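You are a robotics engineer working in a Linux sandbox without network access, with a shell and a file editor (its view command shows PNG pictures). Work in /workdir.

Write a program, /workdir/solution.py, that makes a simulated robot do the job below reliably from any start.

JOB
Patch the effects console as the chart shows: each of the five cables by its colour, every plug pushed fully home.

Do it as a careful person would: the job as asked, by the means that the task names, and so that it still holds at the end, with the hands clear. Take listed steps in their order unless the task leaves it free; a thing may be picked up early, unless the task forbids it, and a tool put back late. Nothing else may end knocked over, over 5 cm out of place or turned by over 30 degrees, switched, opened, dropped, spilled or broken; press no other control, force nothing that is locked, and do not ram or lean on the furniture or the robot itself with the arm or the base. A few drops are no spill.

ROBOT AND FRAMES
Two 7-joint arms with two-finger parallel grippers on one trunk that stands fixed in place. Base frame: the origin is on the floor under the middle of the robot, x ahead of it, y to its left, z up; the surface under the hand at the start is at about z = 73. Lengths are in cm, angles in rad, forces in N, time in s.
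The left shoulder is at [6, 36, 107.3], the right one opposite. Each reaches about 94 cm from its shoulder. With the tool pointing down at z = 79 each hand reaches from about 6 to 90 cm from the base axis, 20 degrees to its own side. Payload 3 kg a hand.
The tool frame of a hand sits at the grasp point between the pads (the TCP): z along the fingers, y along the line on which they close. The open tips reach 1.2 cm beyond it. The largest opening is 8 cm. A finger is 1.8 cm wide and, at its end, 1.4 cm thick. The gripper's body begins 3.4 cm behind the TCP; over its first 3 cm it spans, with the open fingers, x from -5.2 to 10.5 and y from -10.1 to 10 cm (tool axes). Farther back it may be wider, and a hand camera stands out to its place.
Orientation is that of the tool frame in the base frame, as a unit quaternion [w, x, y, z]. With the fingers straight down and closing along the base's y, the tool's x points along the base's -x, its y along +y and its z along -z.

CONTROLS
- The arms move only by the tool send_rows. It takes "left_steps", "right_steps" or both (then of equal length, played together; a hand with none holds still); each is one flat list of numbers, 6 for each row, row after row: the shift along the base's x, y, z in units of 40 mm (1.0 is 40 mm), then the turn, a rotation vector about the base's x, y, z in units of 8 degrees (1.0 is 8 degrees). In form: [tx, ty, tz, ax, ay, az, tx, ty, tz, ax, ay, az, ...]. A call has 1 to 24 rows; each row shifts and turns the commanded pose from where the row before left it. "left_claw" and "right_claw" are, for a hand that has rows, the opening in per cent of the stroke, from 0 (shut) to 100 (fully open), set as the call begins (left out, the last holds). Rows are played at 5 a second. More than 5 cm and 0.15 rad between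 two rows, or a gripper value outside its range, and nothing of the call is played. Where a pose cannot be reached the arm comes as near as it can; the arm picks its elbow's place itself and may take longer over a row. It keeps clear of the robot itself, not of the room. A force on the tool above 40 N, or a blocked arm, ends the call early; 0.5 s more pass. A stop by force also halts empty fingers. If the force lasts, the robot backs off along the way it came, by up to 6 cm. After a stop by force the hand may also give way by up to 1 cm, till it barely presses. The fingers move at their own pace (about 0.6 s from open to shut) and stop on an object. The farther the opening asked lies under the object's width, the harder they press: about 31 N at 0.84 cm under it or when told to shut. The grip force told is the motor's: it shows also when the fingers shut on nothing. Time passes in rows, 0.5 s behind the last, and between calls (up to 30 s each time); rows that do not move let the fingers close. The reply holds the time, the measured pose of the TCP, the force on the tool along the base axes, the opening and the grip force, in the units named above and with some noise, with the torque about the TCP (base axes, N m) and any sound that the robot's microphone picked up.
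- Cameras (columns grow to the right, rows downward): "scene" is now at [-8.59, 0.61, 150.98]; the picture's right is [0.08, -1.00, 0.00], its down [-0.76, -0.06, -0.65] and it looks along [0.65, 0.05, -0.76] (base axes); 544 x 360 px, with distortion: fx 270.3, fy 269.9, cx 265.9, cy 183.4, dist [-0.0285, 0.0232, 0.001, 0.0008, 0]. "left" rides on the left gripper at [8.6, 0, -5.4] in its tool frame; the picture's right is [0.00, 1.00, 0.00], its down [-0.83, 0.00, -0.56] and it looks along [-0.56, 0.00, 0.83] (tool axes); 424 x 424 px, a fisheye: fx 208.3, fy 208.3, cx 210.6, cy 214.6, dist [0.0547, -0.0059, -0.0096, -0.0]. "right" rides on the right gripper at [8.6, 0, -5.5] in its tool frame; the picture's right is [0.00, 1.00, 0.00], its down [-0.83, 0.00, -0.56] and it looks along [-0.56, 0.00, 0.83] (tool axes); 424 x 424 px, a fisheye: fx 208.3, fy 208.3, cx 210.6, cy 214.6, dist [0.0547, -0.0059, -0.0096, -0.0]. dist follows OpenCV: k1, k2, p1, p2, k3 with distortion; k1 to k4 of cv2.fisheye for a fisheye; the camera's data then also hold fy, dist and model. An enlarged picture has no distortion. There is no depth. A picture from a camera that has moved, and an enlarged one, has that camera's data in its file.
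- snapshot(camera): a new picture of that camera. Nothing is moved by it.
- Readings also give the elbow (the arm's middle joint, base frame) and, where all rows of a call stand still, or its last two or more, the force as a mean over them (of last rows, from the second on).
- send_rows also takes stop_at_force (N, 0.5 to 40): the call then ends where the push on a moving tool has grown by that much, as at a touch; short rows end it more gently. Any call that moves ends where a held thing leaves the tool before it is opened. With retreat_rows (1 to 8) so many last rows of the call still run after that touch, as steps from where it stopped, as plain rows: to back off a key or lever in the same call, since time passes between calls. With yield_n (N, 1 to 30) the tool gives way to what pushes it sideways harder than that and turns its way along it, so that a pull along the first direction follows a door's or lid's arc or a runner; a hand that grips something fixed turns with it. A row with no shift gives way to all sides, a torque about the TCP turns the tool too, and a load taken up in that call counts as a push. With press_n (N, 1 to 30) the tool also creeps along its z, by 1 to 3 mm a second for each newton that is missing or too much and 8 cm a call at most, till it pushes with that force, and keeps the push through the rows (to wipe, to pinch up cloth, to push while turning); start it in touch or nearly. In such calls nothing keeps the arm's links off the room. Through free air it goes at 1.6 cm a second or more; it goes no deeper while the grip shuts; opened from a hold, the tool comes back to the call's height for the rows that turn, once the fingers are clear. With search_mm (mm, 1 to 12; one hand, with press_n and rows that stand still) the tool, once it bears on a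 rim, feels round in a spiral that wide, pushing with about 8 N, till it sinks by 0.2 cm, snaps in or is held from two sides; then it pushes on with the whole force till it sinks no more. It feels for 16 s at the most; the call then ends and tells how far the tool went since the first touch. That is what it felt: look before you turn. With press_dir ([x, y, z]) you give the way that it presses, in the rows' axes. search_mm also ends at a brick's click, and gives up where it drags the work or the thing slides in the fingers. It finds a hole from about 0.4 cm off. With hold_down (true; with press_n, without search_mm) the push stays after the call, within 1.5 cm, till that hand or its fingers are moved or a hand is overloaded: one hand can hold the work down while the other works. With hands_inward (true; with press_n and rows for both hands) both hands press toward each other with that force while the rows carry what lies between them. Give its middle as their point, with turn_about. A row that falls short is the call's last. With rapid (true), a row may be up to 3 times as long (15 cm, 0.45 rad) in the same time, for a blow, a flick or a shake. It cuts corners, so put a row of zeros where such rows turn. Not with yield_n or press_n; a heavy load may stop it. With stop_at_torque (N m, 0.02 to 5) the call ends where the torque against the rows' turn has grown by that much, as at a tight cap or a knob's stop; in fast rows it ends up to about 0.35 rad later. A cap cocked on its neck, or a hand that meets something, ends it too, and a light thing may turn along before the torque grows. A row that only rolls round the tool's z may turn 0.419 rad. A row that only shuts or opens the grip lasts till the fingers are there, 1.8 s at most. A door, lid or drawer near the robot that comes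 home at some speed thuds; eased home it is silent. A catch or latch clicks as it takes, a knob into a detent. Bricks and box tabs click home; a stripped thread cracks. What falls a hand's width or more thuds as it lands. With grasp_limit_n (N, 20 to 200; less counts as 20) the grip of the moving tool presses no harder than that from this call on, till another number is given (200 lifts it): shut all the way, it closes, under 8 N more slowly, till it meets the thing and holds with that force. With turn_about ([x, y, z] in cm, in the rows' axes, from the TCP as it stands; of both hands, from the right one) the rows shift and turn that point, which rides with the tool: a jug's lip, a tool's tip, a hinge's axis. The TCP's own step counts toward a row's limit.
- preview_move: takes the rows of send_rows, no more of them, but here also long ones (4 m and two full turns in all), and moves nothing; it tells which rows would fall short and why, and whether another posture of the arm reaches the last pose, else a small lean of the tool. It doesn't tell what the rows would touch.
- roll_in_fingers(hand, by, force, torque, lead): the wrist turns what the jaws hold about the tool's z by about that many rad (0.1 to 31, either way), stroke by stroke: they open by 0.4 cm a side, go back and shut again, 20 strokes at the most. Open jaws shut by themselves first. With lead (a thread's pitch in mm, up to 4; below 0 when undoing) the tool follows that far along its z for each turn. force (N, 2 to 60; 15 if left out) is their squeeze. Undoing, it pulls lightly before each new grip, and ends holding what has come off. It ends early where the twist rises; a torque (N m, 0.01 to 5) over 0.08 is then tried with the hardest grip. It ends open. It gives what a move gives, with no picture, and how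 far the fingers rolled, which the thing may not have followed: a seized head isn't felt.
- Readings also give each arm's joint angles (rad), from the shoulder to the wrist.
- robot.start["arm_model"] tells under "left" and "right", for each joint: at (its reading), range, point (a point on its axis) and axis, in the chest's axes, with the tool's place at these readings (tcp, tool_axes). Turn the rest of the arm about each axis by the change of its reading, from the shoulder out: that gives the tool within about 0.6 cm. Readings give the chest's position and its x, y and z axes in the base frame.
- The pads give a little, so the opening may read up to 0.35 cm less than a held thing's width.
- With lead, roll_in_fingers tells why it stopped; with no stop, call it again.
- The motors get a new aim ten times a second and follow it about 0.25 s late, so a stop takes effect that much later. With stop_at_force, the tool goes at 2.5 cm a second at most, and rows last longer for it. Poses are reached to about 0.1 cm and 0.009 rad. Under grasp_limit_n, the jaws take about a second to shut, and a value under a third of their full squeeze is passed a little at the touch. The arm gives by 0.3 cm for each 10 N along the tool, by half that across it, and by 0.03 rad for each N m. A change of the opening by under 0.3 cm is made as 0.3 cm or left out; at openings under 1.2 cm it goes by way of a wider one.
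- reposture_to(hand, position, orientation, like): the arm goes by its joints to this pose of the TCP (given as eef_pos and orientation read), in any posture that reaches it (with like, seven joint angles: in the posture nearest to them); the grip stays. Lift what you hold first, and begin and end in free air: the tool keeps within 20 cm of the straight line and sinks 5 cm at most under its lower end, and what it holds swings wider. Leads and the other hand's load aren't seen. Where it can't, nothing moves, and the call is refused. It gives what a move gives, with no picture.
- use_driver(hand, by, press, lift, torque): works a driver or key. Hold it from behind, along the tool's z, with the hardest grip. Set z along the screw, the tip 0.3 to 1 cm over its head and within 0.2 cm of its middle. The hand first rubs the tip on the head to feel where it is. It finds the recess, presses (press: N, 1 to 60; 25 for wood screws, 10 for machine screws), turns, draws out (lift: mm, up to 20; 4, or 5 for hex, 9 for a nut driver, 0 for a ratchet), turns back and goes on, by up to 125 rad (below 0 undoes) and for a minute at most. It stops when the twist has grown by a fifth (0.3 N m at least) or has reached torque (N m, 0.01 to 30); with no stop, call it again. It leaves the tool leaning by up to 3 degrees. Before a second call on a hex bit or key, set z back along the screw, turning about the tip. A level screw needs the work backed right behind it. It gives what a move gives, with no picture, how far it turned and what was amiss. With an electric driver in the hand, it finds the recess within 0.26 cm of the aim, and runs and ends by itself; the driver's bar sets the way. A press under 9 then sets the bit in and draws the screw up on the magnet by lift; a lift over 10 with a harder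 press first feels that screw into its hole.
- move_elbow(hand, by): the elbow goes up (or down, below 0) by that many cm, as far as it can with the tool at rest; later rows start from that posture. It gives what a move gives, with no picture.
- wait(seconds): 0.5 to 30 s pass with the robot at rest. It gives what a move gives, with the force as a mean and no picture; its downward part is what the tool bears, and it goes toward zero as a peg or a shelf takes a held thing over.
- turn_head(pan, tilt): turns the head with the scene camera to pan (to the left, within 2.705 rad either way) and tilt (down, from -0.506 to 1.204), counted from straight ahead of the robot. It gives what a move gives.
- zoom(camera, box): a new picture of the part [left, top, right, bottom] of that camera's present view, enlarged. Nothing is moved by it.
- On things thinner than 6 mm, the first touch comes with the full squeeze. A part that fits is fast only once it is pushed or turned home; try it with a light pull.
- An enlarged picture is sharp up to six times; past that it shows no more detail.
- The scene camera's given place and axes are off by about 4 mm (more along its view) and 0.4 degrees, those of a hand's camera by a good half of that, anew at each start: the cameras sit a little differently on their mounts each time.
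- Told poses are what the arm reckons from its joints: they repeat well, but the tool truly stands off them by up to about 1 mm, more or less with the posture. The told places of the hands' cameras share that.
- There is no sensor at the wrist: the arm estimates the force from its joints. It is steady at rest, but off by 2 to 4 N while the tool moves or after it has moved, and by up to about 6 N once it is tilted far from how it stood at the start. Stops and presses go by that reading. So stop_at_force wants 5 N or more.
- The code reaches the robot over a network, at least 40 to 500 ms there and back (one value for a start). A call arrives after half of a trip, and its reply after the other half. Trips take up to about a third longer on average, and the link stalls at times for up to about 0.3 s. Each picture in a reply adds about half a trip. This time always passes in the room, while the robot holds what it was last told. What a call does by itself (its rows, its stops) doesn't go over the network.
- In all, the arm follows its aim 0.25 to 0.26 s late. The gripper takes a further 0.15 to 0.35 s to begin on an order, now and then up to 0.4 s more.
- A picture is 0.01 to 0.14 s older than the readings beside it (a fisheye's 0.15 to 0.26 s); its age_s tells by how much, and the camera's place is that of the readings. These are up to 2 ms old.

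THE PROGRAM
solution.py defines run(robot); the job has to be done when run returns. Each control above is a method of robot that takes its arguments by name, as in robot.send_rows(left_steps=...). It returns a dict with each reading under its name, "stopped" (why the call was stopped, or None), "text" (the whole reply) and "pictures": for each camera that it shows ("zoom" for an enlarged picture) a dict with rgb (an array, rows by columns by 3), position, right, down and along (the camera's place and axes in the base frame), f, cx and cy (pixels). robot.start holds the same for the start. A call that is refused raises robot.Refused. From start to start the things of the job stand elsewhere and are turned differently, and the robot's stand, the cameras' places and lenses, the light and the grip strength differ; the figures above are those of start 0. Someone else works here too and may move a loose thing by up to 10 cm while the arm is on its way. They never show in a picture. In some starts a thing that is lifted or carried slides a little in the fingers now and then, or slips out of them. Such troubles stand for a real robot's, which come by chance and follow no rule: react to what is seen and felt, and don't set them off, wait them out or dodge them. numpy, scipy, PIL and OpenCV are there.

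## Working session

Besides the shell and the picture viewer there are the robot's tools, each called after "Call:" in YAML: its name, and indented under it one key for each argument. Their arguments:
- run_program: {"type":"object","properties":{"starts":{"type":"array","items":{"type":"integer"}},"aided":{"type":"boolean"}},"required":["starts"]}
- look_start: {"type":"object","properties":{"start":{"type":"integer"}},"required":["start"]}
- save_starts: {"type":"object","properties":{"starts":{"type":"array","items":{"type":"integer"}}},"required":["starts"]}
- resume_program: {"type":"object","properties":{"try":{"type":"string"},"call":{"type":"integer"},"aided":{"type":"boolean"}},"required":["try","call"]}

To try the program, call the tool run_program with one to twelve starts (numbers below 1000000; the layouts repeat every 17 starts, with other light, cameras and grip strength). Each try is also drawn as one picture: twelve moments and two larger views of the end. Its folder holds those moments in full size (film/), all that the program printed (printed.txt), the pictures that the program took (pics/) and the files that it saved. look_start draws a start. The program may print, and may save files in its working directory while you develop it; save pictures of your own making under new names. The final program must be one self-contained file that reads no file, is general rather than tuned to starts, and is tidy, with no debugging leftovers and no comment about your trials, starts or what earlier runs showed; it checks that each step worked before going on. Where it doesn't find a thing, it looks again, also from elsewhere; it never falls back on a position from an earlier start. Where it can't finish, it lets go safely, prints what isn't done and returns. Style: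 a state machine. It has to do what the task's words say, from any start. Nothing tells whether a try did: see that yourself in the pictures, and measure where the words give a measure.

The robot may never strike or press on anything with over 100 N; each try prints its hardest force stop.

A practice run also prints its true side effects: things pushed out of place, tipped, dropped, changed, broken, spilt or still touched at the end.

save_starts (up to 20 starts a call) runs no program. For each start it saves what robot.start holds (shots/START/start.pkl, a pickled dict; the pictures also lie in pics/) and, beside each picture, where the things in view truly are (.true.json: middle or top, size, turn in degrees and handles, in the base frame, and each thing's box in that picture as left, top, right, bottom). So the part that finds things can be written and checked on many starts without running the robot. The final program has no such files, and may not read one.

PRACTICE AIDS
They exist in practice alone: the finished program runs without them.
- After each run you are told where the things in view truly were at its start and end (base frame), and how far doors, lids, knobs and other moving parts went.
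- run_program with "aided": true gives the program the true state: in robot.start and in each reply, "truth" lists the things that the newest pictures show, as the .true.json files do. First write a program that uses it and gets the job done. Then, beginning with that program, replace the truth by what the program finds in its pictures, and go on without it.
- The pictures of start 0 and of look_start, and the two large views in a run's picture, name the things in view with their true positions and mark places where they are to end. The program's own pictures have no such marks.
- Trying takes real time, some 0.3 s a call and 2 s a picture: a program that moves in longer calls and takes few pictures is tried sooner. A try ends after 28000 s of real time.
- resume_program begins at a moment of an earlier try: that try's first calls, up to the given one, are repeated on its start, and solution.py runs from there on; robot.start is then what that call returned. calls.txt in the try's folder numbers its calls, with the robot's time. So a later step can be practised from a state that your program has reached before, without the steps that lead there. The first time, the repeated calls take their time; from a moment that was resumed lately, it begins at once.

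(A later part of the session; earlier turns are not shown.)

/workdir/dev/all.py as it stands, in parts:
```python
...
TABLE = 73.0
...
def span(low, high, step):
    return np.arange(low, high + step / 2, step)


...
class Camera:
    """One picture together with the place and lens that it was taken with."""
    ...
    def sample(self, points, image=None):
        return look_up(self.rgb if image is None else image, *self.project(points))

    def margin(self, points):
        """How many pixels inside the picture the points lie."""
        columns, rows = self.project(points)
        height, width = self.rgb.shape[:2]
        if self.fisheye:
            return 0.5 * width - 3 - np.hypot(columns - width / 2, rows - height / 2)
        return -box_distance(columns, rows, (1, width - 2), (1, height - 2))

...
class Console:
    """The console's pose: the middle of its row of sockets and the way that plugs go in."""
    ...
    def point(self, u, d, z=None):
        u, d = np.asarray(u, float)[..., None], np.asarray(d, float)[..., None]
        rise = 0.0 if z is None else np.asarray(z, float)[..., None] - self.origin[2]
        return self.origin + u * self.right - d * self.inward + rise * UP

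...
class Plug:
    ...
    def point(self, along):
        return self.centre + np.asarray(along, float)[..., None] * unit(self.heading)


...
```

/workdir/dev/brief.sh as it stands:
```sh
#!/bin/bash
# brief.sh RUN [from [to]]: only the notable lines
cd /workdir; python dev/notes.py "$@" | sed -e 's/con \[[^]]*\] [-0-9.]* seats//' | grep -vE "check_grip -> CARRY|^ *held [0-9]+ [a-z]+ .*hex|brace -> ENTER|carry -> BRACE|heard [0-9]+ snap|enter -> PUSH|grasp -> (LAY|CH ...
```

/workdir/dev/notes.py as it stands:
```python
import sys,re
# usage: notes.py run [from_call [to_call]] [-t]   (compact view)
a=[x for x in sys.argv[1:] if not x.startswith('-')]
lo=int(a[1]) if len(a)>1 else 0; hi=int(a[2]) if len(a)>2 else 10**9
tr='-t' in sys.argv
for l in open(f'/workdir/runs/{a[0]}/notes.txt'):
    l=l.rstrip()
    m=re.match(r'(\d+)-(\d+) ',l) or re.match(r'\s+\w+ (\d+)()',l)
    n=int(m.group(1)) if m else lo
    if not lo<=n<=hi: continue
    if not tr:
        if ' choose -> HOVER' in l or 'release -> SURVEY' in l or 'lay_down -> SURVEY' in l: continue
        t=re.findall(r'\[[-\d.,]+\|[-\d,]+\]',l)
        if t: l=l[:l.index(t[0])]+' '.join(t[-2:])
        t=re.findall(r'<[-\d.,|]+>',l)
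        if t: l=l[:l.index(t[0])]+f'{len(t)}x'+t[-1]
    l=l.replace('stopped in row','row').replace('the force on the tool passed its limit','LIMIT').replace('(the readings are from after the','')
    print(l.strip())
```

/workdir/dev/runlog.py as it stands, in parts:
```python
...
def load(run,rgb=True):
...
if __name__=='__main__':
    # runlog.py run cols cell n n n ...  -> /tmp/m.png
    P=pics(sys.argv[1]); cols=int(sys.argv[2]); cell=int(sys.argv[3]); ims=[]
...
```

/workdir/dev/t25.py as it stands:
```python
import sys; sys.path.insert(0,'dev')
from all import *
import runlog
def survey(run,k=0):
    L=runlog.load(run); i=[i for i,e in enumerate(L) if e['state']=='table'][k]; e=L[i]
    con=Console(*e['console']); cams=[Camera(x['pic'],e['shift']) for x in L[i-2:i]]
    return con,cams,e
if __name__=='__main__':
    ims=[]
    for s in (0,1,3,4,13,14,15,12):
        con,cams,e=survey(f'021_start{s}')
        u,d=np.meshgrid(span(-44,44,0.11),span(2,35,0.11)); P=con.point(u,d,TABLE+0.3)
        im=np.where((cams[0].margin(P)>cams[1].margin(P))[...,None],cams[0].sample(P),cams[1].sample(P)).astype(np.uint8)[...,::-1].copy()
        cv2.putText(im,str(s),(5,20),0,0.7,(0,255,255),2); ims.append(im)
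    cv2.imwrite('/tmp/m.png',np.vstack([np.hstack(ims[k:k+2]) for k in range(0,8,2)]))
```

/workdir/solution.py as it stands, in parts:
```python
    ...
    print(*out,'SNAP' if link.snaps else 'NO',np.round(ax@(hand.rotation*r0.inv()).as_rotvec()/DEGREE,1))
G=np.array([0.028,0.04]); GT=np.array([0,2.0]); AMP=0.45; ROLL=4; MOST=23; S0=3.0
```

Call:
resume_program:
  try: "022_start10"
  call: 382

```text
start 10: the program ran to its end; ended at 804 s after 24 calls; force stops 0; side effects: patch rack is still touched; patch green cable a is still touched; picture: runs/032_start10/film.png
truly, at the start (base frame, cm): red patch cable middle [52.5, 14.7, 73.3]; red patch plug middle [64.4, 19.3, 73.7], turned -82.0 degrees; red patch plug middle [65.2, 13.3, 73.7], turned -82.0 degrees; white patch cable middle [48.4, 36.1, 73.3]; white patch plug middle [60.6, 32.5, 73.7], turned -120.0 degrees; white patch plug middle [57.6, 27.3, 73.7], turned -120.0 degrees; green patch cable middle [52.7, -9.3, 73.3]; green patch plug middle [64.9, -5.7, 73.7], turned -87.0 degrees; green patch plug middle [65.2, -11.7, 73.7], turned -87.0 degrees; purple patch cable middle [47.6, 0.1, 73.3]; purple patch plug middle [58.0, 7.5, 73.7], turned -68.0 degrees; purple patch plug middle [60.2, 1.9, 73.7], turned -68.0 degrees; orange patch cable middle [55.7, -22.0, 73.3]; orange patch plug middle [68.4, -22.9, 73.7], turned -108.0 degrees; orange patch plug middle [66.6, -28.6, 73.7], turned -107.0 degrees; effects console middle [77.6, 7.5, 76.7], turned -88.0 degrees
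truly, at the end (base frame, cm): red patch cable middle [58.2, 22.8, 75.6]; red patch plug middle [70.1, 29.2, 77.0], turned -88.0 degrees; red patch plug middle [70.6, 17.3, 77.0], turned -88.0 degrees; white patch cable middle [46.6, 39.9, 73.3]; white patch plug middle [60.1, 43.0, 73.7], turned -87.0 degrees; white patch plug middle [57.7, 36.6, 73.7], turned -88.0 degrees; green patch cable middle [55.8, 3.4, 74.4]; green patch plug middle [71.0, 9.3, 77.0], turned -88.0 degrees; green patch plug middle [58.9, -13.3, 73.7], turned -156.0 degrees; purple patch cable middle [59.2, -1.2, 75.6]; purple patch plug middle [71.1, 5.2, 77.0], turned -87.0 degrees; purple patch plug middle [71.5, -6.7, 77.0], turned -88.0 degrees; orange patch cable middle [50.8, -31.7, 73.3]; effects console middle [77.6, 7.5, 76.7], turned -88.0 degrees
[-1.79|4,-0,-2|29,-3] [-1.62|9,1,0|34,-18] [-1.60|10,1,-0|22,-18] [-1.43|11,0,1|38,-6] [-1.43|14,1,0|37,-6] [-1.43|17,2,1|37,-8] [-0.96|4,-4,-3|6,21] [-0.94|12,2,1|1,-1] [-0.93|14,0,0|-0,-2] [-0.92|17,2,1|-1,-3] [-0.74|14,-1,-3|-2,-7] [-0.74|19,2,0|-3,-9] [-0.68|21,-1,-0|-14,-4] [-0.58|21,2,2|9,5] [-0.44|19,0,2|-27,2] [-0.29|15,-2,-1|-27,6] [-0.26|19,0,-0|-11,-11] [-0.10|19,1,0|-15,15] [0.08|16,-0,-1|-12,17] [0.25|15,-1,-0|9,-31] SNAP [-0.2 -0.5 -0.4]
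```

```bash
cd /workdir; sed -i 's/ROLL=4;/ROLL=3.5;/; s/MOST=23; S0=3.0/MOST=29; S0=1.12/' solution.py
```

```text
(no output)
```

Call:
resume_program:
  try: "022_start10"
  call: 459

```text
start 10: the program ran to its end; ended at 921 s after 18 calls; force stops 0; side effects: patch rack is still touched; patch green cable a is still touched; patch green cable is still touched; picture: runs/033_start10/film.png
truly, at the start (base frame, cm): red patch cable middle [52.5, 14.7, 73.3]; red patch plug middle [64.4, 19.3, 73.7], turned -82.0 degrees; red patch plug middle [65.2, 13.3, 73.7], turned -82.0 degrees; white patch cable middle [48.4, 36.1, 73.3]; white patch plug middle [60.6, 32.5, 73.7], turned -120.0 degrees; white patch plug middle [57.6, 27.3, 73.7], turned -120.0 degrees; green patch cable middle [52.7, -9.3, 73.3]; green patch plug middle [64.9, -5.7, 73.7], turned -87.0 degrees; green patch plug middle [65.2, -11.7, 73.7], turned -87.0 degrees; purple patch cable middle [47.6, 0.1, 73.3]; purple patch plug middle [58.0, 7.5, 73.7], turned -68.0 degrees; purple patch plug middle [60.2, 1.9, 73.7], turned -68.0 degrees; orange patch cable middle [55.7, -22.0, 73.3]; orange patch plug middle [68.4, -22.9, 73.7], turned -108.0 degrees; orange patch plug middle [66.6, -28.6, 73.7], turned -107.0 degrees; effects console middle [77.6, 7.5, 76.7], turned -88.0 degrees
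truly, at the end (base frame, cm): red patch cable middle [58.2, 22.8, 75.6]; red patch plug middle [70.1, 29.2, 77.0], turned -88.0 degrees; red patch plug middle [70.6, 17.3, 77.0], turned -88.0 degrees; white patch cable middle [46.6, 39.9, 73.3]; white patch plug middle [60.1, 43.0, 73.7], turned -87.0 degrees; white patch plug middle [57.7, 36.6, 73.7], turned -88.0 degrees; green patch cable middle [55.8, 3.0, 74.3]; green patch plug middle [71.0, 9.2, 77.0], turned -87.0 degrees; green patch plug middle [58.9, -13.3, 73.7], turned -155.0 degrees; purple patch cable middle [59.2, -1.2, 75.6]; purple patch plug middle [71.1, 5.2, 77.0], turned -87.0 degrees; purple patch plug middle [71.5, -6.7, 77.0], turned -88.0 degrees; orange patch cable middle [50.8, -31.7, 73.3]; orange patch plug middle [62.8, -28.4, 73.7], turned -89.0 degrees; orange patch plug middle [63.6, -35.3, 73.7], turned -95.0 degrees; effects console middle [77.6, 7.5, 76.7], turned -88.0 degrees
[-1.02|4,0,0|3,7] [-0.82|4,1,0|-11,21] [-0.76|5,0,1|-6,17] [-0.60|6,1,-0|0,16] [-0.48|8,-0,1|3,12] [-0.45|10,1,-0|1,31] [-0.44|12,1,0|1,30] [-0.43|18,4,2|6,22] [-0.40|18,5,-1|8,8] [-0.36|18,-0,-1|-10,22] [-0.29|17,2,-0|-17,-1] [-0.26|19,2,2|-42,-1] [-0.17|20,0,1|-27,36] [-0.07|19,0,-2|-12,23] [-0.04|18,-0,0|-46,22] [0.01|21,2,3|-53,14] [0.09|23,-0,-1|-12,10] [0.19|22,-0,-1|-31,-1] SNAP [-0.1 -1.1  5.6]
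```

Call:
resume_program:
  try: "022_start8"
  call: 446

```text
start 8: the program ran to its end; ended at 900 s after 20 calls; force stops 0; side effects: patch rack is still touched; patch green cable a is still touched; patch green cable is still touched; picture: runs/034_start8/film.png
truly, at the start (base frame, cm): red patch cable middle [45.8, 10.1, 73.3]; red patch plug middle [57.3, 15.4, 73.7], turned -79.0 degrees; red patch plug middle [58.5, 9.5, 73.7], turned -79.0 degrees; white patch cable middle [54.7, 35.9, 73.3]; white patch plug middle [67.1, 33.1, 73.7], turned -116.0 degrees; white patch plug middle [64.5, 27.7, 73.7], turned -116.0 degrees; green patch cable middle [51.5, -15.6, 73.3]; green patch plug middle [62.2, -8.8, 73.7], turned -71.0 degrees; green patch plug middle [64.2, -14.5, 73.7], turned -71.0 degrees; purple patch cable middle [55.9, -3.4, 73.3]; purple patch plug middle [66.9, 3.0, 73.7], turned -73.0 degrees; purple patch plug middle [68.6, -2.7, 73.7], turned -73.0 degrees; orange patch cable middle [56.1, -34.4, 73.3]; orange patch plug middle [65.4, -25.8, 73.7], turned -61.0 degrees; orange patch plug middle [68.4, -31.0, 73.7], turned -61.0 degrees; effects console middle [80.3, 1.7, 76.7], turned -90.0 degrees
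truly, at the end (base frame, cm): red patch cable middle [61.8, 17.9, 75.6]; red patch plug middle [73.9, 23.8, 77.0], turned -90.0 degrees; red patch plug middle [73.9, 11.8, 77.0], turned -91.0 degrees; white patch cable middle [52.2, 35.9, 73.3]; white patch plug middle [64.6, 39.1, 73.7], turned -91.0 degrees; white patch plug middle [64.5, 32.6, 73.7], turned -91.0 degrees; green patch cable middle [58.3, -1.6, 74.6]; green patch plug middle [73.8, 3.8, 77.0], turned -90.0 degrees; green patch plug middle [60.6, -18.3, 73.7], turned -159.0 degrees; purple patch cable middle [61.6, -6.1, 75.6]; purple patch plug middle [73.7, -0.2, 77.0], turned -90.0 degrees; purple patch plug middle [73.7, -12.2, 77.0], turned -91.0 degrees; orange patch cable middle [51.9, -35.9, 73.3]; orange patch plug middle [64.1, -33.4, 73.7], turned -92.0 degrees; orange patch plug middle [64.4, -40.0, 73.7], turned -97.0 degrees; effects console middle [80.4, 1.7, 76.7], turned -90.0 degrees
[-1.05|5,0,1|14,-1] [-0.94|7,1,1|4,2] [-0.90|10,2,1|1,-2] [-0.86|12,0,-1|2,-9] [-0.69|12,-1,-0|4,-13] [-0.59|12,-0,0|-3,-8] [-0.41|13,-1,0|5,-6] [-0.37|15,1,2|-3,-2] [-0.34|18,2,1|-7,-3] [-0.33|21,1,-1|5,-6] [-0.30|22,1,-1|-17,4] [-0.31|25,-0,1|-5,-1] [-0.24|24,1,1|-27,7] [-0.21|27,-1,3|-16,-8] [-0.13|26,-0,-0|-9,4] [-0.05|26,1,2|-20,-9] [-0.00|27,-2,-1|-15,4] [0.15|26,3,-1|-16,7] [0.24|26,-0,-1|-12,2] [0.32|28,-1,0|11,8] SNAP [-0.3 -1.  -0.4]
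```

```bash
cd /workdir; bash dev/brief.sh 022_start3 0 300 | grep -vE "survey -> CHOOSE *$|release -> SURVEY|hover -> GRASP"; python dev/t27.py 022_start3:0 022_start3:1 022_start3:2 022_start3:3 022_start3:4 022_start3:5 | grep -v float
```

```text
8-13 t26 calibrate -> SURVEY shift [-2.03, 0.25, 0.0]
14-16 t26 survey -> CHOOSE   | r(-17,10,13) r(-11,9,12) o(21,13,-15) o(27,14,-13) g(7,9,-8) g(13,10,-7) p(-7,9,1) p(-1,8,0) w(-40,-4,1) w(-34,-4,1)
28-31 t65 survey -> CHOOSE   | r(-28,12,27) r(-10,8,-18) o(21,13,-15) o(27,14,-13) g(7,9,-8) g(13,10,-7) p(-9,9,-21) p(-1,9,-22) w(-40,-4,1) w(-34,-4,1)
43-47 t105 survey -> CHOOSE   | r(-28,12,22) r(-15,12,-10) o(21,13,-15) o(27,14,-13) g(7,9,-8) g(13,10,-8) p(-17,13,8) p(-3,12,-21) w(-40,-4,1) w(-34,-4,1)
59-63 t145 survey -> CHOOSE   | r(-28,12,22) r(-15,12,-11) o(24,14,30) o(42,13,-14) g(7,9,-8) g(13,10,-8) p(-17,13,8) p(-3,12,-21) w(-40,-4,1) w(-34,-4,1)
75-79 t183 survey -> CHOOSE   | r(-28,12,22) r(-15,12,-11) o(35,14,-3) o(42,14,-9) g(7,9,-8) g(13,10,-7) p(-17,13,8) p(-3,12,-21) w(-40,-4,1) w(-34,-4,1)
91-95 t224 survey -> CHOOSE   | r(-28,12,22) r(-15,12,-10) o(35,14,-3) o(42,14,-9) g(11,12,29) g(29,11,-15) p(-17,13,8) p(-3,12,-20) w(-40,-4,1) w(-34,-4,1)
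107-111 t262 survey -> CHOOSE   | r(-28,12,22) r(-15,12,-11) o(35,14,-3) o(42,14,-9) g(22,12,-2) g(29,12,-8) p(-17,13,8) p(-3,12,-21) w(-40,-4,1) w(-34,-4,1)
183-187 t384 survey -> CHOOSE  | r(-28,13,37) r(-8,9,-9) o(35,14,-3) o(42,14,-9) g(22,12,-3) g(29,12,-8) p(-13,15,76) w(-40,-4,1) w(-34,-4,2)
199-203 t426 survey -> CHOOSE  | r(-27,13,45) r(2,13,-52) o(35,14,-3) o(42,14,-10) g(22,12,-2) g(29,12,-9) p(-4,14,51) w(-40,-4,1) w(-34,-4,1)
277-281 t546 survey -> CHOOSE  6:0.40 | r(-26,12,67) r(5,2,122) o(35,14,-3) o(42,14,-9) g(22,12,-2) g(29,12,-9) w(-40,-4,1) w(-34,-4,1)
282-281 t546 choose -> GET_BEHIND
282-289 t562 get_behind -> BRACE
290-303 t584 brace -> PRESS_HOME helper [-20.0, -2.32] [-4.3, 7.1, 29.3] 10x<81.63|-4,29>
022_start3:0 [('red', 'purple', -2, 2)] [2, 2, 2, 2, 2] 0.5 0.5
022_start3:1 [('red', 'purple', -2, 2)] [2, 2, 2, 2, 2] 0.4 0.5
022_start3:2 [('red', 'purple', -1, 1)] [2, 2, 2, 2, 2] 0.5 0.5
022_start3:3 [('red', 'purple', -1, 1)] [2, 2, 2, 2, 2] 0.5 0.5
022_start3:4 [('red', 'purple', -1, 1)] [2, 2, 2, 2, 2] 0.5 0.5
022_start3:5 [('red', 'purple', -1, 1)] [2, 2, 2, 2, 2] 0.5 0.5
```

```bash
cd /workdir; cat > dev/top.py <<'EOF'
"""top.py RUN u0 u1 cols k k ...: surveys as top views"""
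import sys; sys.path.insert(0,'dev')
from all import *
import runlog
run=sys.argv[1]; u0,u1,cols=map(int,sys.argv[2:5]); L=runlog.load(run); T=[i for i,e in enumerate(L) if e['state']=='table']; ims=[]
for n in sys.argv[5:]:
    i=min(T,key=lambda i:abs(L[i]['n']-int(n))); e=L[i]; con=Console(*e['console'])
    cams=[Camera(x['pic'],e['shift']) for x in [x for x in L[:i] if x['state']=='survey'][-2:]]
    st=(u1-u0)*cols/1400; u,d=np.meshgrid(span(u0,u1,st),span(-3,37,st)); P=con.point(u,d,TABLE+0.68)
    im=np.where((cams[0].margin(P)>cams[1].margin(P))[...,None],cams[0].sample(P),cams[1].sample(P)).astype(np.uint8)[...,::-1].copy()
    cv2.putText(im,str(e['n']),(5,20),0,0.6,(0,255,255),2); ims.append(im)
while len(ims)%cols: ims.append(ims[0]*0)
cv2.imwrite('/tmp/m.png',np.vstack([np.hstack(ims[k:k+cols]) for k in range(0,len(ims),cols)]))
EOF
python dev/top.py 022_start3 -36 14 3 16 31 47 187 203 281; for s in 0 14; do python dev/notes.py 022_start$s | grep -E "UNTANGLE" | cut -c1-110; done;  python dev/notes.py 022_start3 | grep -E "UNTANGLE" | cut -c1-110
```

```text
(no output)
```

View /tmp/m.png

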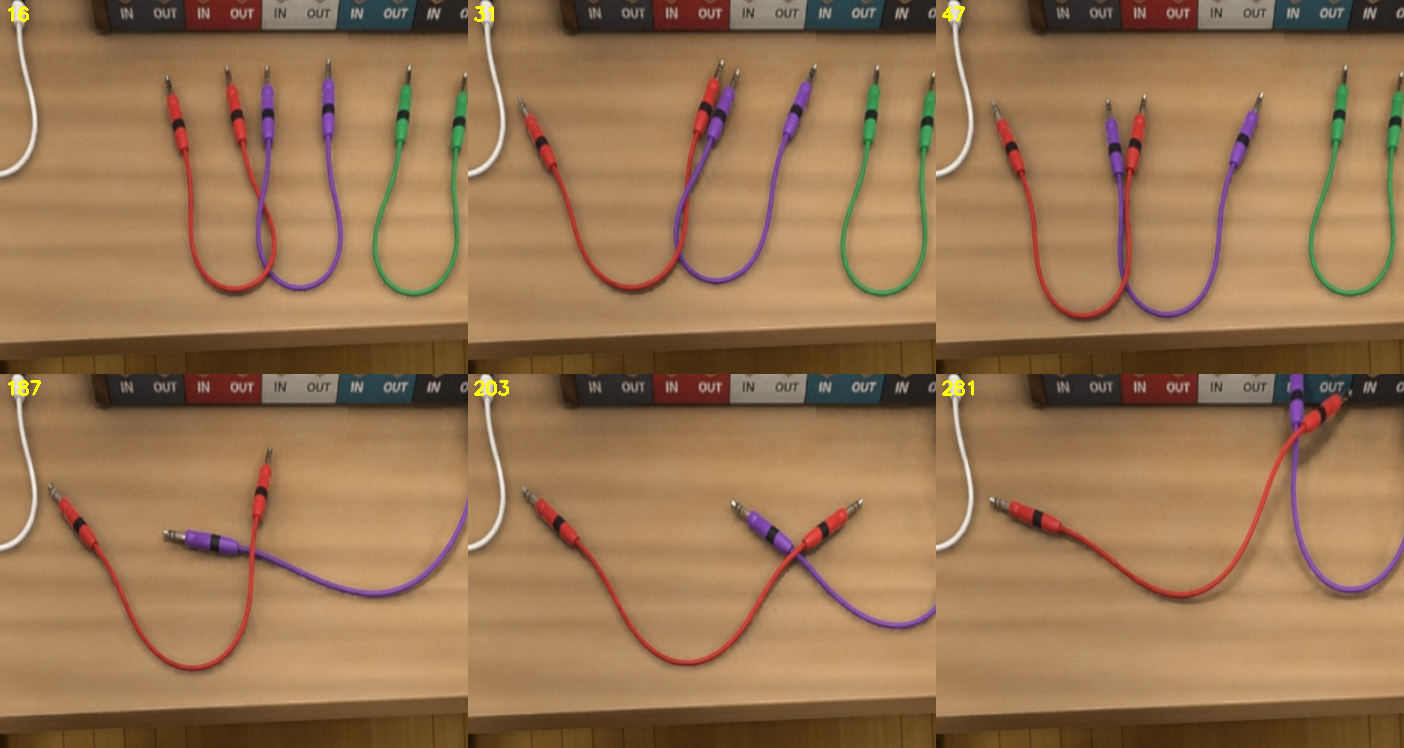

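```bash
cd /workdir; wc -l src/*; cat src/a_base.py src/b_console.py
```

```text
  212 src/a_base.py
  210 src/b_console.py
  178 src/c_table.py
   87 src/d_held.py
  201 src/e_arm.py
  239 src/f_plan.py
  554 src/g_job.py
 1681 total
"""Patch the effects console as its chart shows.

The head camera finds the console, reads the chart and surveys the cables. Cables that lie
where the next one is to hang are moved aside, so that none ends up under another. A plug is
then taken from the table, aimed at its socket with the hand camera and pushed home while the
other hand holds the console down. The table is surveyed anew after every move.

Lengths are in cm, angles in rad, forces in N. Places near the console are given as
(u, d): u along its face to the robot's right, d in front of its face.
"""
import itertools
from collections import Counter
from dataclasses import dataclass, replace
from enum import Enum, auto

import cv2
import numpy as np
from scipy import ndimage, optimize
from scipy.spatial.transform import Rotation

UP = np.array([0.0, 0.0, 1.0])
DEGREE = np.pi / 180
TABLE = 73.0

# The console: six modules side by side with two sockets each.
MODULE_RGB = np.array([(72, 78, 92), (175, 45, 42), (185, 185, 180),
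                       (40, 115, 135), (42, 42, 48), (215, 185, 85)], np.float32)
SOCKET_U = np.arange(12) * 4.0 - 22.0
SOCKET_Z = TABLE + 4.0
CONSOLE_HALF_WIDTH = 25.6
CONSOLE_DEPTH = 10.4
CONSOLE_TOP = TABLE + 7.4
WALL_D = -13.5
CHART_D = -6.0          # the chart leans on the wall and its foot overhangs the console

# A plug, measured along its axis from its middle.
PLUG_RADIUS = 0.68
PLUG_REAR = -4.2
PLUG_BAND = (-2.215, -1.185)
PLUG_COLLAR = 1.24
PLUG_RINGS = (2.77, 3.28)
PLUG_TIP = 4.05
PIN_LENGTH = 2.5
BAND_MIDDLE = sum(PLUG_BAND) / 2
CABLE_LENGTH = 37

# How each colour differs from the table's wood, as logarithms: red over green, blue over
# green, brightness. Such ratios do not depend on the light or on a camera's colour cast.
TINTS = {"red": (0.9, 0.2, -0.4), "white": (-0.2, 0.27, 0.55), "green": (-1.0, -0.21, -0.34),
         "purple": (0.28, 1.02, -0.16), "orange": (0.37, -0.74, -0.15)}
CHART_HUES = {"red": 0, "orange": 30, "green": 132, "purple": 272}


# ---------------------------------------------------------------------------------- geometry

def unit(heading):
    """The level direction(s) with the given heading(s)."""
    heading = np.asarray(heading, float)
    return np.stack([np.cos(heading), np.sin(heading), np.zeros_like(heading)], -1)


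def wrap(angle):
    return (angle + np.pi) % (2 * np.pi) - np.pi


def at_height(point, z):
    return np.array([point[0], point[1], z])


def apart(a, b):
    """Distance seen from above."""
    return np.linalg.norm(np.asarray(a)[..., :2] - np.asarray(b)[..., :2], axis=-1)


def span(low, high, step):
    return np.arange(low, high + step / 2, step)


def combinations(*axes):
    """All combinations of the given values, one flat array for each axis."""
    return [a.ravel() for a in np.meshgrid(*axes, indexing="ij")]


def lay_out(origins, headings, pattern):
    """The pattern's (ahead, left) points as they lie around each origin and heading."""
    pattern = np.asarray(pattern, float)
    ahead, left = unit(headings)[..., None, :], unit(np.add(headings, np.pi / 2))[..., None, :]
    return np.asarray(origins)[..., None, :] + pattern[:, :1] * ahead + pattern[:, 1:] * left


def patch(ahead, left):
    return list(itertools.product(ahead, left))


def box_distance(x, y, x_range, y_range):
    """Distance from a rectangle, negative inside."""
    dx = np.maximum(x_range[0] - x, x - x_range[1])
    dy = np.maximum(y_range[0] - y, y - y_range[1])
    return np.hypot(np.maximum(dx, 0), np.maximum(dy, 0)) + np.minimum(np.maximum(dx, dy), 0)


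def ramp(value, zero, one):
    return np.clip((value - zero) / (one - zero), 0, 1)


def look_up(image, columns, rows, border=cv2.BORDER_REPLICATE):
    """The image's values between its pixels."""
    shape = np.shape(columns)
    width = shape[-1] if len(shape) > 1 else 1
    maps = [np.asarray(a, np.float32).reshape(-1, width) for a in (columns, rows)]
    parts = [cv2.remap(image, maps[0][k:k + 30000], maps[1][k:k + 30000], cv2.INTER_LINEAR,
                       borderMode=border) for k in range(0, len(maps[0]), 30000)]
    return np.concatenate(parts).reshape(shape + image.shape[2:])


def blur(image, sigma):
    return cv2.GaussianBlur(np.asarray(image, np.float32), (0, 0), sigma)


class Camera:
    """One picture together with the place and lens that it was taken with."""

    def __init__(self, picture, shift=0.0):
        self.data = picture
        self.rgb = np.asarray(picture["rgb"], np.float32)
        self.position = np.asarray(picture["position"], float) + shift
        self.axes = np.array([picture["right"], picture["down"], picture["along"]], float)
        self.fisheye = picture.get("model") == "fisheye"

    def project(self, points):
        x, y, z = np.moveaxis((np.asarray(points) - self.position) @ self.axes.T, -1, 0)
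        k = self.data.get("dist")
        if self.fisheye:
            radius = np.hypot(x, y) + 1e-9
            angle = np.arctan2(radius, z)
            scale = angle * np.polyval([*k[::-1], 1], angle ** 2) / radius
            a, b = x * scale, y * scale
        else:
            a, b = x / np.maximum(z, 1e-3), y / np.maximum(z, 1e-3)
            if k is not None:
                r2 = a * a + b * b
                scale = np.polyval([k[4], k[1], k[0], 1], r2)
                a, b = (a * scale + 2 * k[2] * a * b + k[3] * (r2 + 2 * a * a),
                        b * scale + 2 * k[3] * a * b + k[2] * (r2 + 2 * b * b))
        f = self.data["f"]
        return self.data["cx"] + f * a, self.data["cy"] + self.data.get("fy", f) * b

    def sample(self, points, image=None):
        return look_up(self.rgb if image is None else image, *self.project(points))

    def margin(self, points):
        """How many pixels inside the picture the points lie."""
        columns, rows = self.project(points)
        height, width = self.rgb.shape[:2]
        if self.fisheye:
            return 0.5 * width - 3 - np.hypot(columns - width / 2, rows - height / 2)
        return -box_distance(columns, rows, (1, width - 2), (1, height - 2))

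    def behind_fingers(self, points):
        """Which points a hand's camera may have its own gripper in front of."""
        x, y, z = np.moveaxis((np.asarray(points) - self.position) @ self.axes.T, -1, 0)
        return self.fisheye & ((y > 0.65 * z) | ((y > 0.19 * z) & (np.abs(x) < 0.6 * z)))

    def cast(self, points, origin, normal):
        """Where the lines of sight through the points meet a plane."""
        rays = np.asarray(points) - self.position
        reach = np.sum((origin - self.position) * normal, -1) / np.sum(rays * normal, -1)
        return self.position + rays * reach[..., None]

    def box_around(self, points):
        columns, rows = self.project(points)
        height, width = self.rgb.shape[:2]
        left, top = np.clip(columns.min(), 0, width - 40), np.clip(rows.min(), 0, height - 40)
        right = np.clip(columns.max(), left + 30, width - 1)
        bottom = np.clip(rows.max(), top + 30, height - 1)
        return [int(left), int(top), int(right) + 1, int(bottom) + 1]


@dataclass(frozen=True, eq=False)
class Console:
    """The console's pose: the middle of its row of sockets and the way that plugs go in."""
    origin: np.ndarray
    heading: float

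    @property
    def inward(self):
        return unit(self.heading)

    @property
    def right(self):
        return unit(self.heading - np.pi / 2)

    def point(self, u, d, z=None):
        u, d = np.asarray(u, float)[..., None], np.asarray(d, float)[..., None]
        rise = 0.0 if z is None else np.asarray(z, float)[..., None] - self.origin[2]
        return self.origin + u * self.right - d * self.inward + rise * UP

    def socket(self, index, d=0.0):
        return self.point(SOCKET_U[index], d)

    def local(self, points):
        offset = np.asarray(points) - self.origin
        return offset @ self.right, -(offset @ self.inward)

    def distance(self, points):
        return box_distance(*self.local(points), (-CONSOLE_HALF_WIDTH, CONSOLE_HALF_WIDTH),
                            (-CONSOLE_DEPTH, 0))

    def moved(self, u, d, turn, rise=0.0):
        return Console(self.point(u, d) + rise * UP, self.heading + turn)


# ------------------------------------------------------------------ seeing console and chart

FACE_STEP = 0.07
HEXAGON_HALF = 17
LOOK_HALF = (30, 41)


def opponent_colours(rgb):
    red, green, blue = np.moveaxis(rgb, -1, 0)
    return np.stack([(red + green + blue) / 6, red - green, (red + green) / 2 - blue],
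                    -1).astype(np.float32)


def best_match(rgb, template):
    scores = cv2.matchTemplate(opponent_colours(rgb), opponent_colours(template),
                               cv2.TM_CCOEFF_NORMED)
    row, column = np.unravel_index(scores.argmax(), scores.shape)
    return scores[row, column], row, column


def find_console(camera):
    """The console's rough pose, from the row of module colours on its face and top."""
    step = 0.5
    ahead, right = np.meshgrid(span(45, 105, step), span(-70, 70, step), indexing="ij")
    template = np.tile(np.repeat(MODULE_RGB, 16, 0), (32, 1, 1))
    template[:12] *= 0.7
    best_score, best = 0.6, None
    for heading in span(-40, 40, 2) * DEGREE:
        frame = Console(SOCKET_Z * UP, heading)
        points = frame.point(right, -ahead, CONSOLE_TOP - 0.4)
        score, row, column = best_match(camera.sample(points), template)
        if score > best_score:
            best_score = score
            best = frame.moved(right[row, column] + 23.75, -ahead[row, column] - 5.75, 0)
    return best


def face_patch(camera, console, centre, half_width, half_height):
    """The console's face around a point, redrawn as seen from straight ahead."""
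    u, z = np.meshgrid(*[np.arange(-half, half + 1) * FACE_STEP
                         for half in (half_width, half_height)])
    return camera.sample(centre + u[..., None] * console.right + z[..., None] * UP)


def print_detail(rgb):
    """Lettering and edges, whatever the light."""
    level = np.log(rgb.mean(-1) + 8)
    return np.tanh((blur(level, 1.0) - blur(level, 5.0)) / 0.12)


def hexagon_scores(rgb):
    """How much each place looks like a hexagon ring round a dark hole."""
    face = np.sqrt(rgb)
    x, y = np.meshgrid(*[np.arange(-HEXAGON_HALF, HEXAGON_HALF + 1) * FACE_STEP] * 2)
    hexagon = np.maximum(np.abs(x), np.abs(x) / 2 + np.abs(y) * np.sqrt(0.75))
    inside = np.hypot(x, y) < 1.2
    parts = [inside, blur((hexagon > 0.62) & (hexagon < 0.83), 0.9) * inside,
             blur(np.hypot(x, y) < 0.35, 0.9)]
    basis = np.linalg.qr(np.stack([p.ravel() for p in parts], 1).astype(float))[0]
    mean, ring, hole = [cv2.filter2D(face, -1, b.reshape(x.shape).astype(np.float32))
                        for b in basis.T]
    spread = cv2.filter2D(face ** 2, -1, inside.astype(np.float32)) - mean ** 2
    scores = (ring ** 2 + hole ** 2).sum(-1) / (spread.sum(-1) + 0.05 * inside.sum())
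    return scores[HEXAGON_HALF:-HEXAGON_HALF, HEXAGON_HALF:-HEXAGON_HALF]


def find_socket(camera, console, index, leeway, looks=None):
    """A socket's place in the plane of the face, and how sure that is.

    It is found by its hexagon or, with `looks`, by how its surroundings looked before, which
    also works once it holds a plug.
    """
    expected = console.socket(index)
    wide, high = (int(min(leeway, limit) / FACE_STEP) for limit in (1.9, 3.0))
    if camera.margin(expected) < 3:
        return expected, 0.0
    if looks is None:
        scores = hexagon_scores(face_patch(camera, console, expected,
                                           wide + HEXAGON_HALF, high + HEXAGON_HALF))
    else:
        around = face_patch(camera, console, expected, wide + LOOK_HALF[0], high + LOOK_HALF[1])
        scores = cv2.matchTemplate(print_detail(around), looks[index], cv2.TM_CCOEFF_NORMED)
    rows, columns = np.indices(scores.shape)
    row, column = np.unravel_index(scores.argmax(), scores.shape)
    weight = np.maximum(scores - 0.8 * scores.max(), 0) + 1e-9
    weight *= np.hypot(rows - row, columns - column) < 3.5
    u, z = np.average(columns, weights=weight) - wide, np.average(rows, weights=weight) - high
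    return expected + (u * console.right + z * UP) * FACE_STEP, float(scores.max())


def remember_looks(camera, console):
    """How the face looks around each socket."""
    looks = []
    for index in range(len(SOCKET_U)):
        place, score = find_socket(camera, console, index, 0.3)
        centre = place if score > 0.3 else console.socket(index)
        looks.append(print_detail(face_patch(camera, console, centre, *LOOK_HALF)))
    return looks


def modules_agree(camera, console):
    """Whether the colours along the face match the modules best without a shift by sockets."""
    u, z = np.meshgrid(span(-23, 23, 2), span(-2.5, 1.5, 0.5))
    points = console.point(u, 0, console.origin[2] + z)
    seen = np.flatnonzero((camera.margin(points) > 0).all(0))
    colours = opponent_colours(np.median(camera.sample(points), 0))[seen]
    model = opponent_colours(np.repeat(MODULE_RGB, 4, 0))
    matches = []
    for shift in (0, -2, 2, -4, 4):
        shifted = model[np.clip(seen + shift, 0, len(model) - 1)]
        matches.append(np.sum((colours - colours.mean(0)) * shifted)
                       / (np.linalg.norm(shifted - shifted.mean(0)) + 1e-6))
    return len(seen) >= 6 and np.argmax(matches) == 0


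def fit_console(camera, guess, looks=None):
    """The console's exact pose, from its sockets and a guess, or None.

    A hand's camera may see few sockets, so the guess then counts for more.
    """
    doubts = np.array([0.25, 0.5 * DEGREE, 0.25] if camera.fisheye else [10, 3 * DEGREE, 0.01])
    console = guess
    for leeway, spread in ((3.0, 0.15), (1.0, 0.08), (0.4, 0.06)):
        found = [find_socket(camera, console, index, leeway, looks)
                 for index in range(len(SOCKET_U))]
        clear = [index for index, (_, score) in enumerate(found) if score > 0.3]
        if len(clear) < 3:
            return None
        sights, trust = (np.array([found[index][k] for index in clear]) for k in (0, 1))

        def misses(change):
            moved = console.moved(*change)
            return camera.cast(sights, moved.origin, moved.inward) - moved.socket(clear)

        def residuals(change):
            moved = console.moved(*change)
            strays = [guess.local(moved.point(np.mean(SOCKET_U[clear]), 0))[1],
                      moved.heading - guess.heading, moved.origin[2] - SOCKET_Z]
            return np.r_[(misses(change) * trust[:, None] / spread).ravel(), strays / doubts]

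        change = optimize.least_squares(residuals, np.zeros(4), loss="cauchy",
                                        x_scale=[1, 1, 0.05, 1]).x
        agreeing = np.linalg.norm(misses(change), axis=1) < 0.2
        console = console.moved(*change)
    fit_console.last = (agreeing.sum(), len(clear), np.round(trust, 2))
    return console if agreeing.sum() >= 3 and modules_agree(camera, console) else None


def measure_seat(camera, console, index):
    """How far short of home the plug in a socket is, by its black band, or None."""
    step = 0.03
    ds = span(0.5, 7.5, step)
    facing = camera.position - console.socket(index)
    angles = np.arctan2(facing @ console.right, facing[2]) + span(-36, 36, 9) * DEGREE
    surface = PLUG_RADIUS * (np.cos(angles)[:, None] * UP + np.sin(angles)[:, None] * console.right)
    profile = np.log(camera.sample(console.socket(index, ds)[:, None] + surface).max(-1) + 8)
    slope = ndimage.gaussian_filter1d(np.median(profile, 1), 0.1 / step, order=1) / step
    half = round((PLUG_BAND[1] - BAND_MIDDLE) / step)
    falls, rises = -slope[:-2 * half], slope[2 * half:]
    gaps = ds[half:-half] - (PLUG_TIP - PIN_LENGTH - BAND_MIDDLE)
    best = np.argmax((falls + rises + np.minimum(falls, rises)) * (gaps > -0.5))
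    measure_seat.last = (falls[best], rises[best])
    return float(gaps[best]) if min(falls[best], rises[best]) > 1.2 else None


def read_chart(camera, console):
    """For each colour the two sockets that its arc joins in the chart's drawing, or None."""
    step = 0.1
    u, z = np.meshgrid(span(-42, 42, step), span(CONSOLE_TOP + 8, CONSOLE_TOP + 50, step)[::-1])
    wall = camera.sample(console.point(u, WALL_D, z))
    small = cv2.resize(wall, None, fx=0.25, fy=0.25, interpolation=cv2.INTER_AREA)
    matches = []
    for module in range(12, 24):
        strip = np.tile(np.repeat(MODULE_RGB, module, 0), (module, 1, 1))
        framed = np.pad(strip, ((0, 4), (2, 2), (0, 0)), constant_values=215)
        matches.append((*best_match(small, framed), module))
    score, row, column, module = max(matches)
    if score < 0.6:
        return None
    size = 4 * module
    centres = np.stack([4 * (column + 2) + (np.arange(12) + 0.5) * size / 2,
                        np.full(12, 4 * row + 0.78 * size)], 1)

    value = wall.max(-1)
    dot = 0.075 * size
    dots = blur(value, 1.6 * dot) - blur(value, 0.6 * dot)
    dots = dots / (blur(value, 1.6 * dot) + 20) * ramp(blur(value, 0.5 * dot), 130, 70)
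    shifts = np.stack(combinations(span(-0.2, 0.2, 0.02), span(-0.25, 0.25, 0.02),
                                   span(-0.3, 0.3, 0.03), span(-0.3, 0.3, 0.03)), 1) * size
    rows = centres + shifts[:, None, :2] + shifts[:, None, 2:] * np.linspace(-1, 1, 12)[:, None]
    centres = rows[look_up(dots, rows[..., 0], rows[..., 1]).sum(1).argmax()]

    x, y = np.meshgrid(span(-0.2, 0.2, 0.01) * size, span(0.29, 0.37, 0.02) * size)
    below = look_up(wall, centres[:, :1] + x.ravel(), centres[:, 1:] + y.ravel())
    below = np.clip(below / np.median(below.reshape(-1, 3), 0), 0, 1.5).astype(np.float32)
    hue, saturation, brightness = np.moveaxis(cv2.cvtColor(below, cv2.COLOR_RGB2HSV), -1, 0)
    shares = {colour: np.mean((np.abs(wrap((hue - own) * DEGREE)) < 15 * DEGREE
                               + 15 * DEGREE * (own > 60)) & (saturation > 0.45), 1)
              for colour, own in CHART_HUES.items()}
    coloured = np.max(list(shares.values()), 0) > 0.06
    shares["white"] = np.mean(brightness < 0.85, 1) * ~coloured
    chart = {}
    for colour, share in shares.items():
        order = np.argsort(-share)
        if share[order[1]] < 0.05 or share[order[2]] > 0.5 * share[order[1]]:
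            return None
        chart[colour] = tuple(sorted(int(index) for index in order[:2]))
    return chart if len(set(sum(chart.values(), ()))) == 2 * len(chart) else None
```

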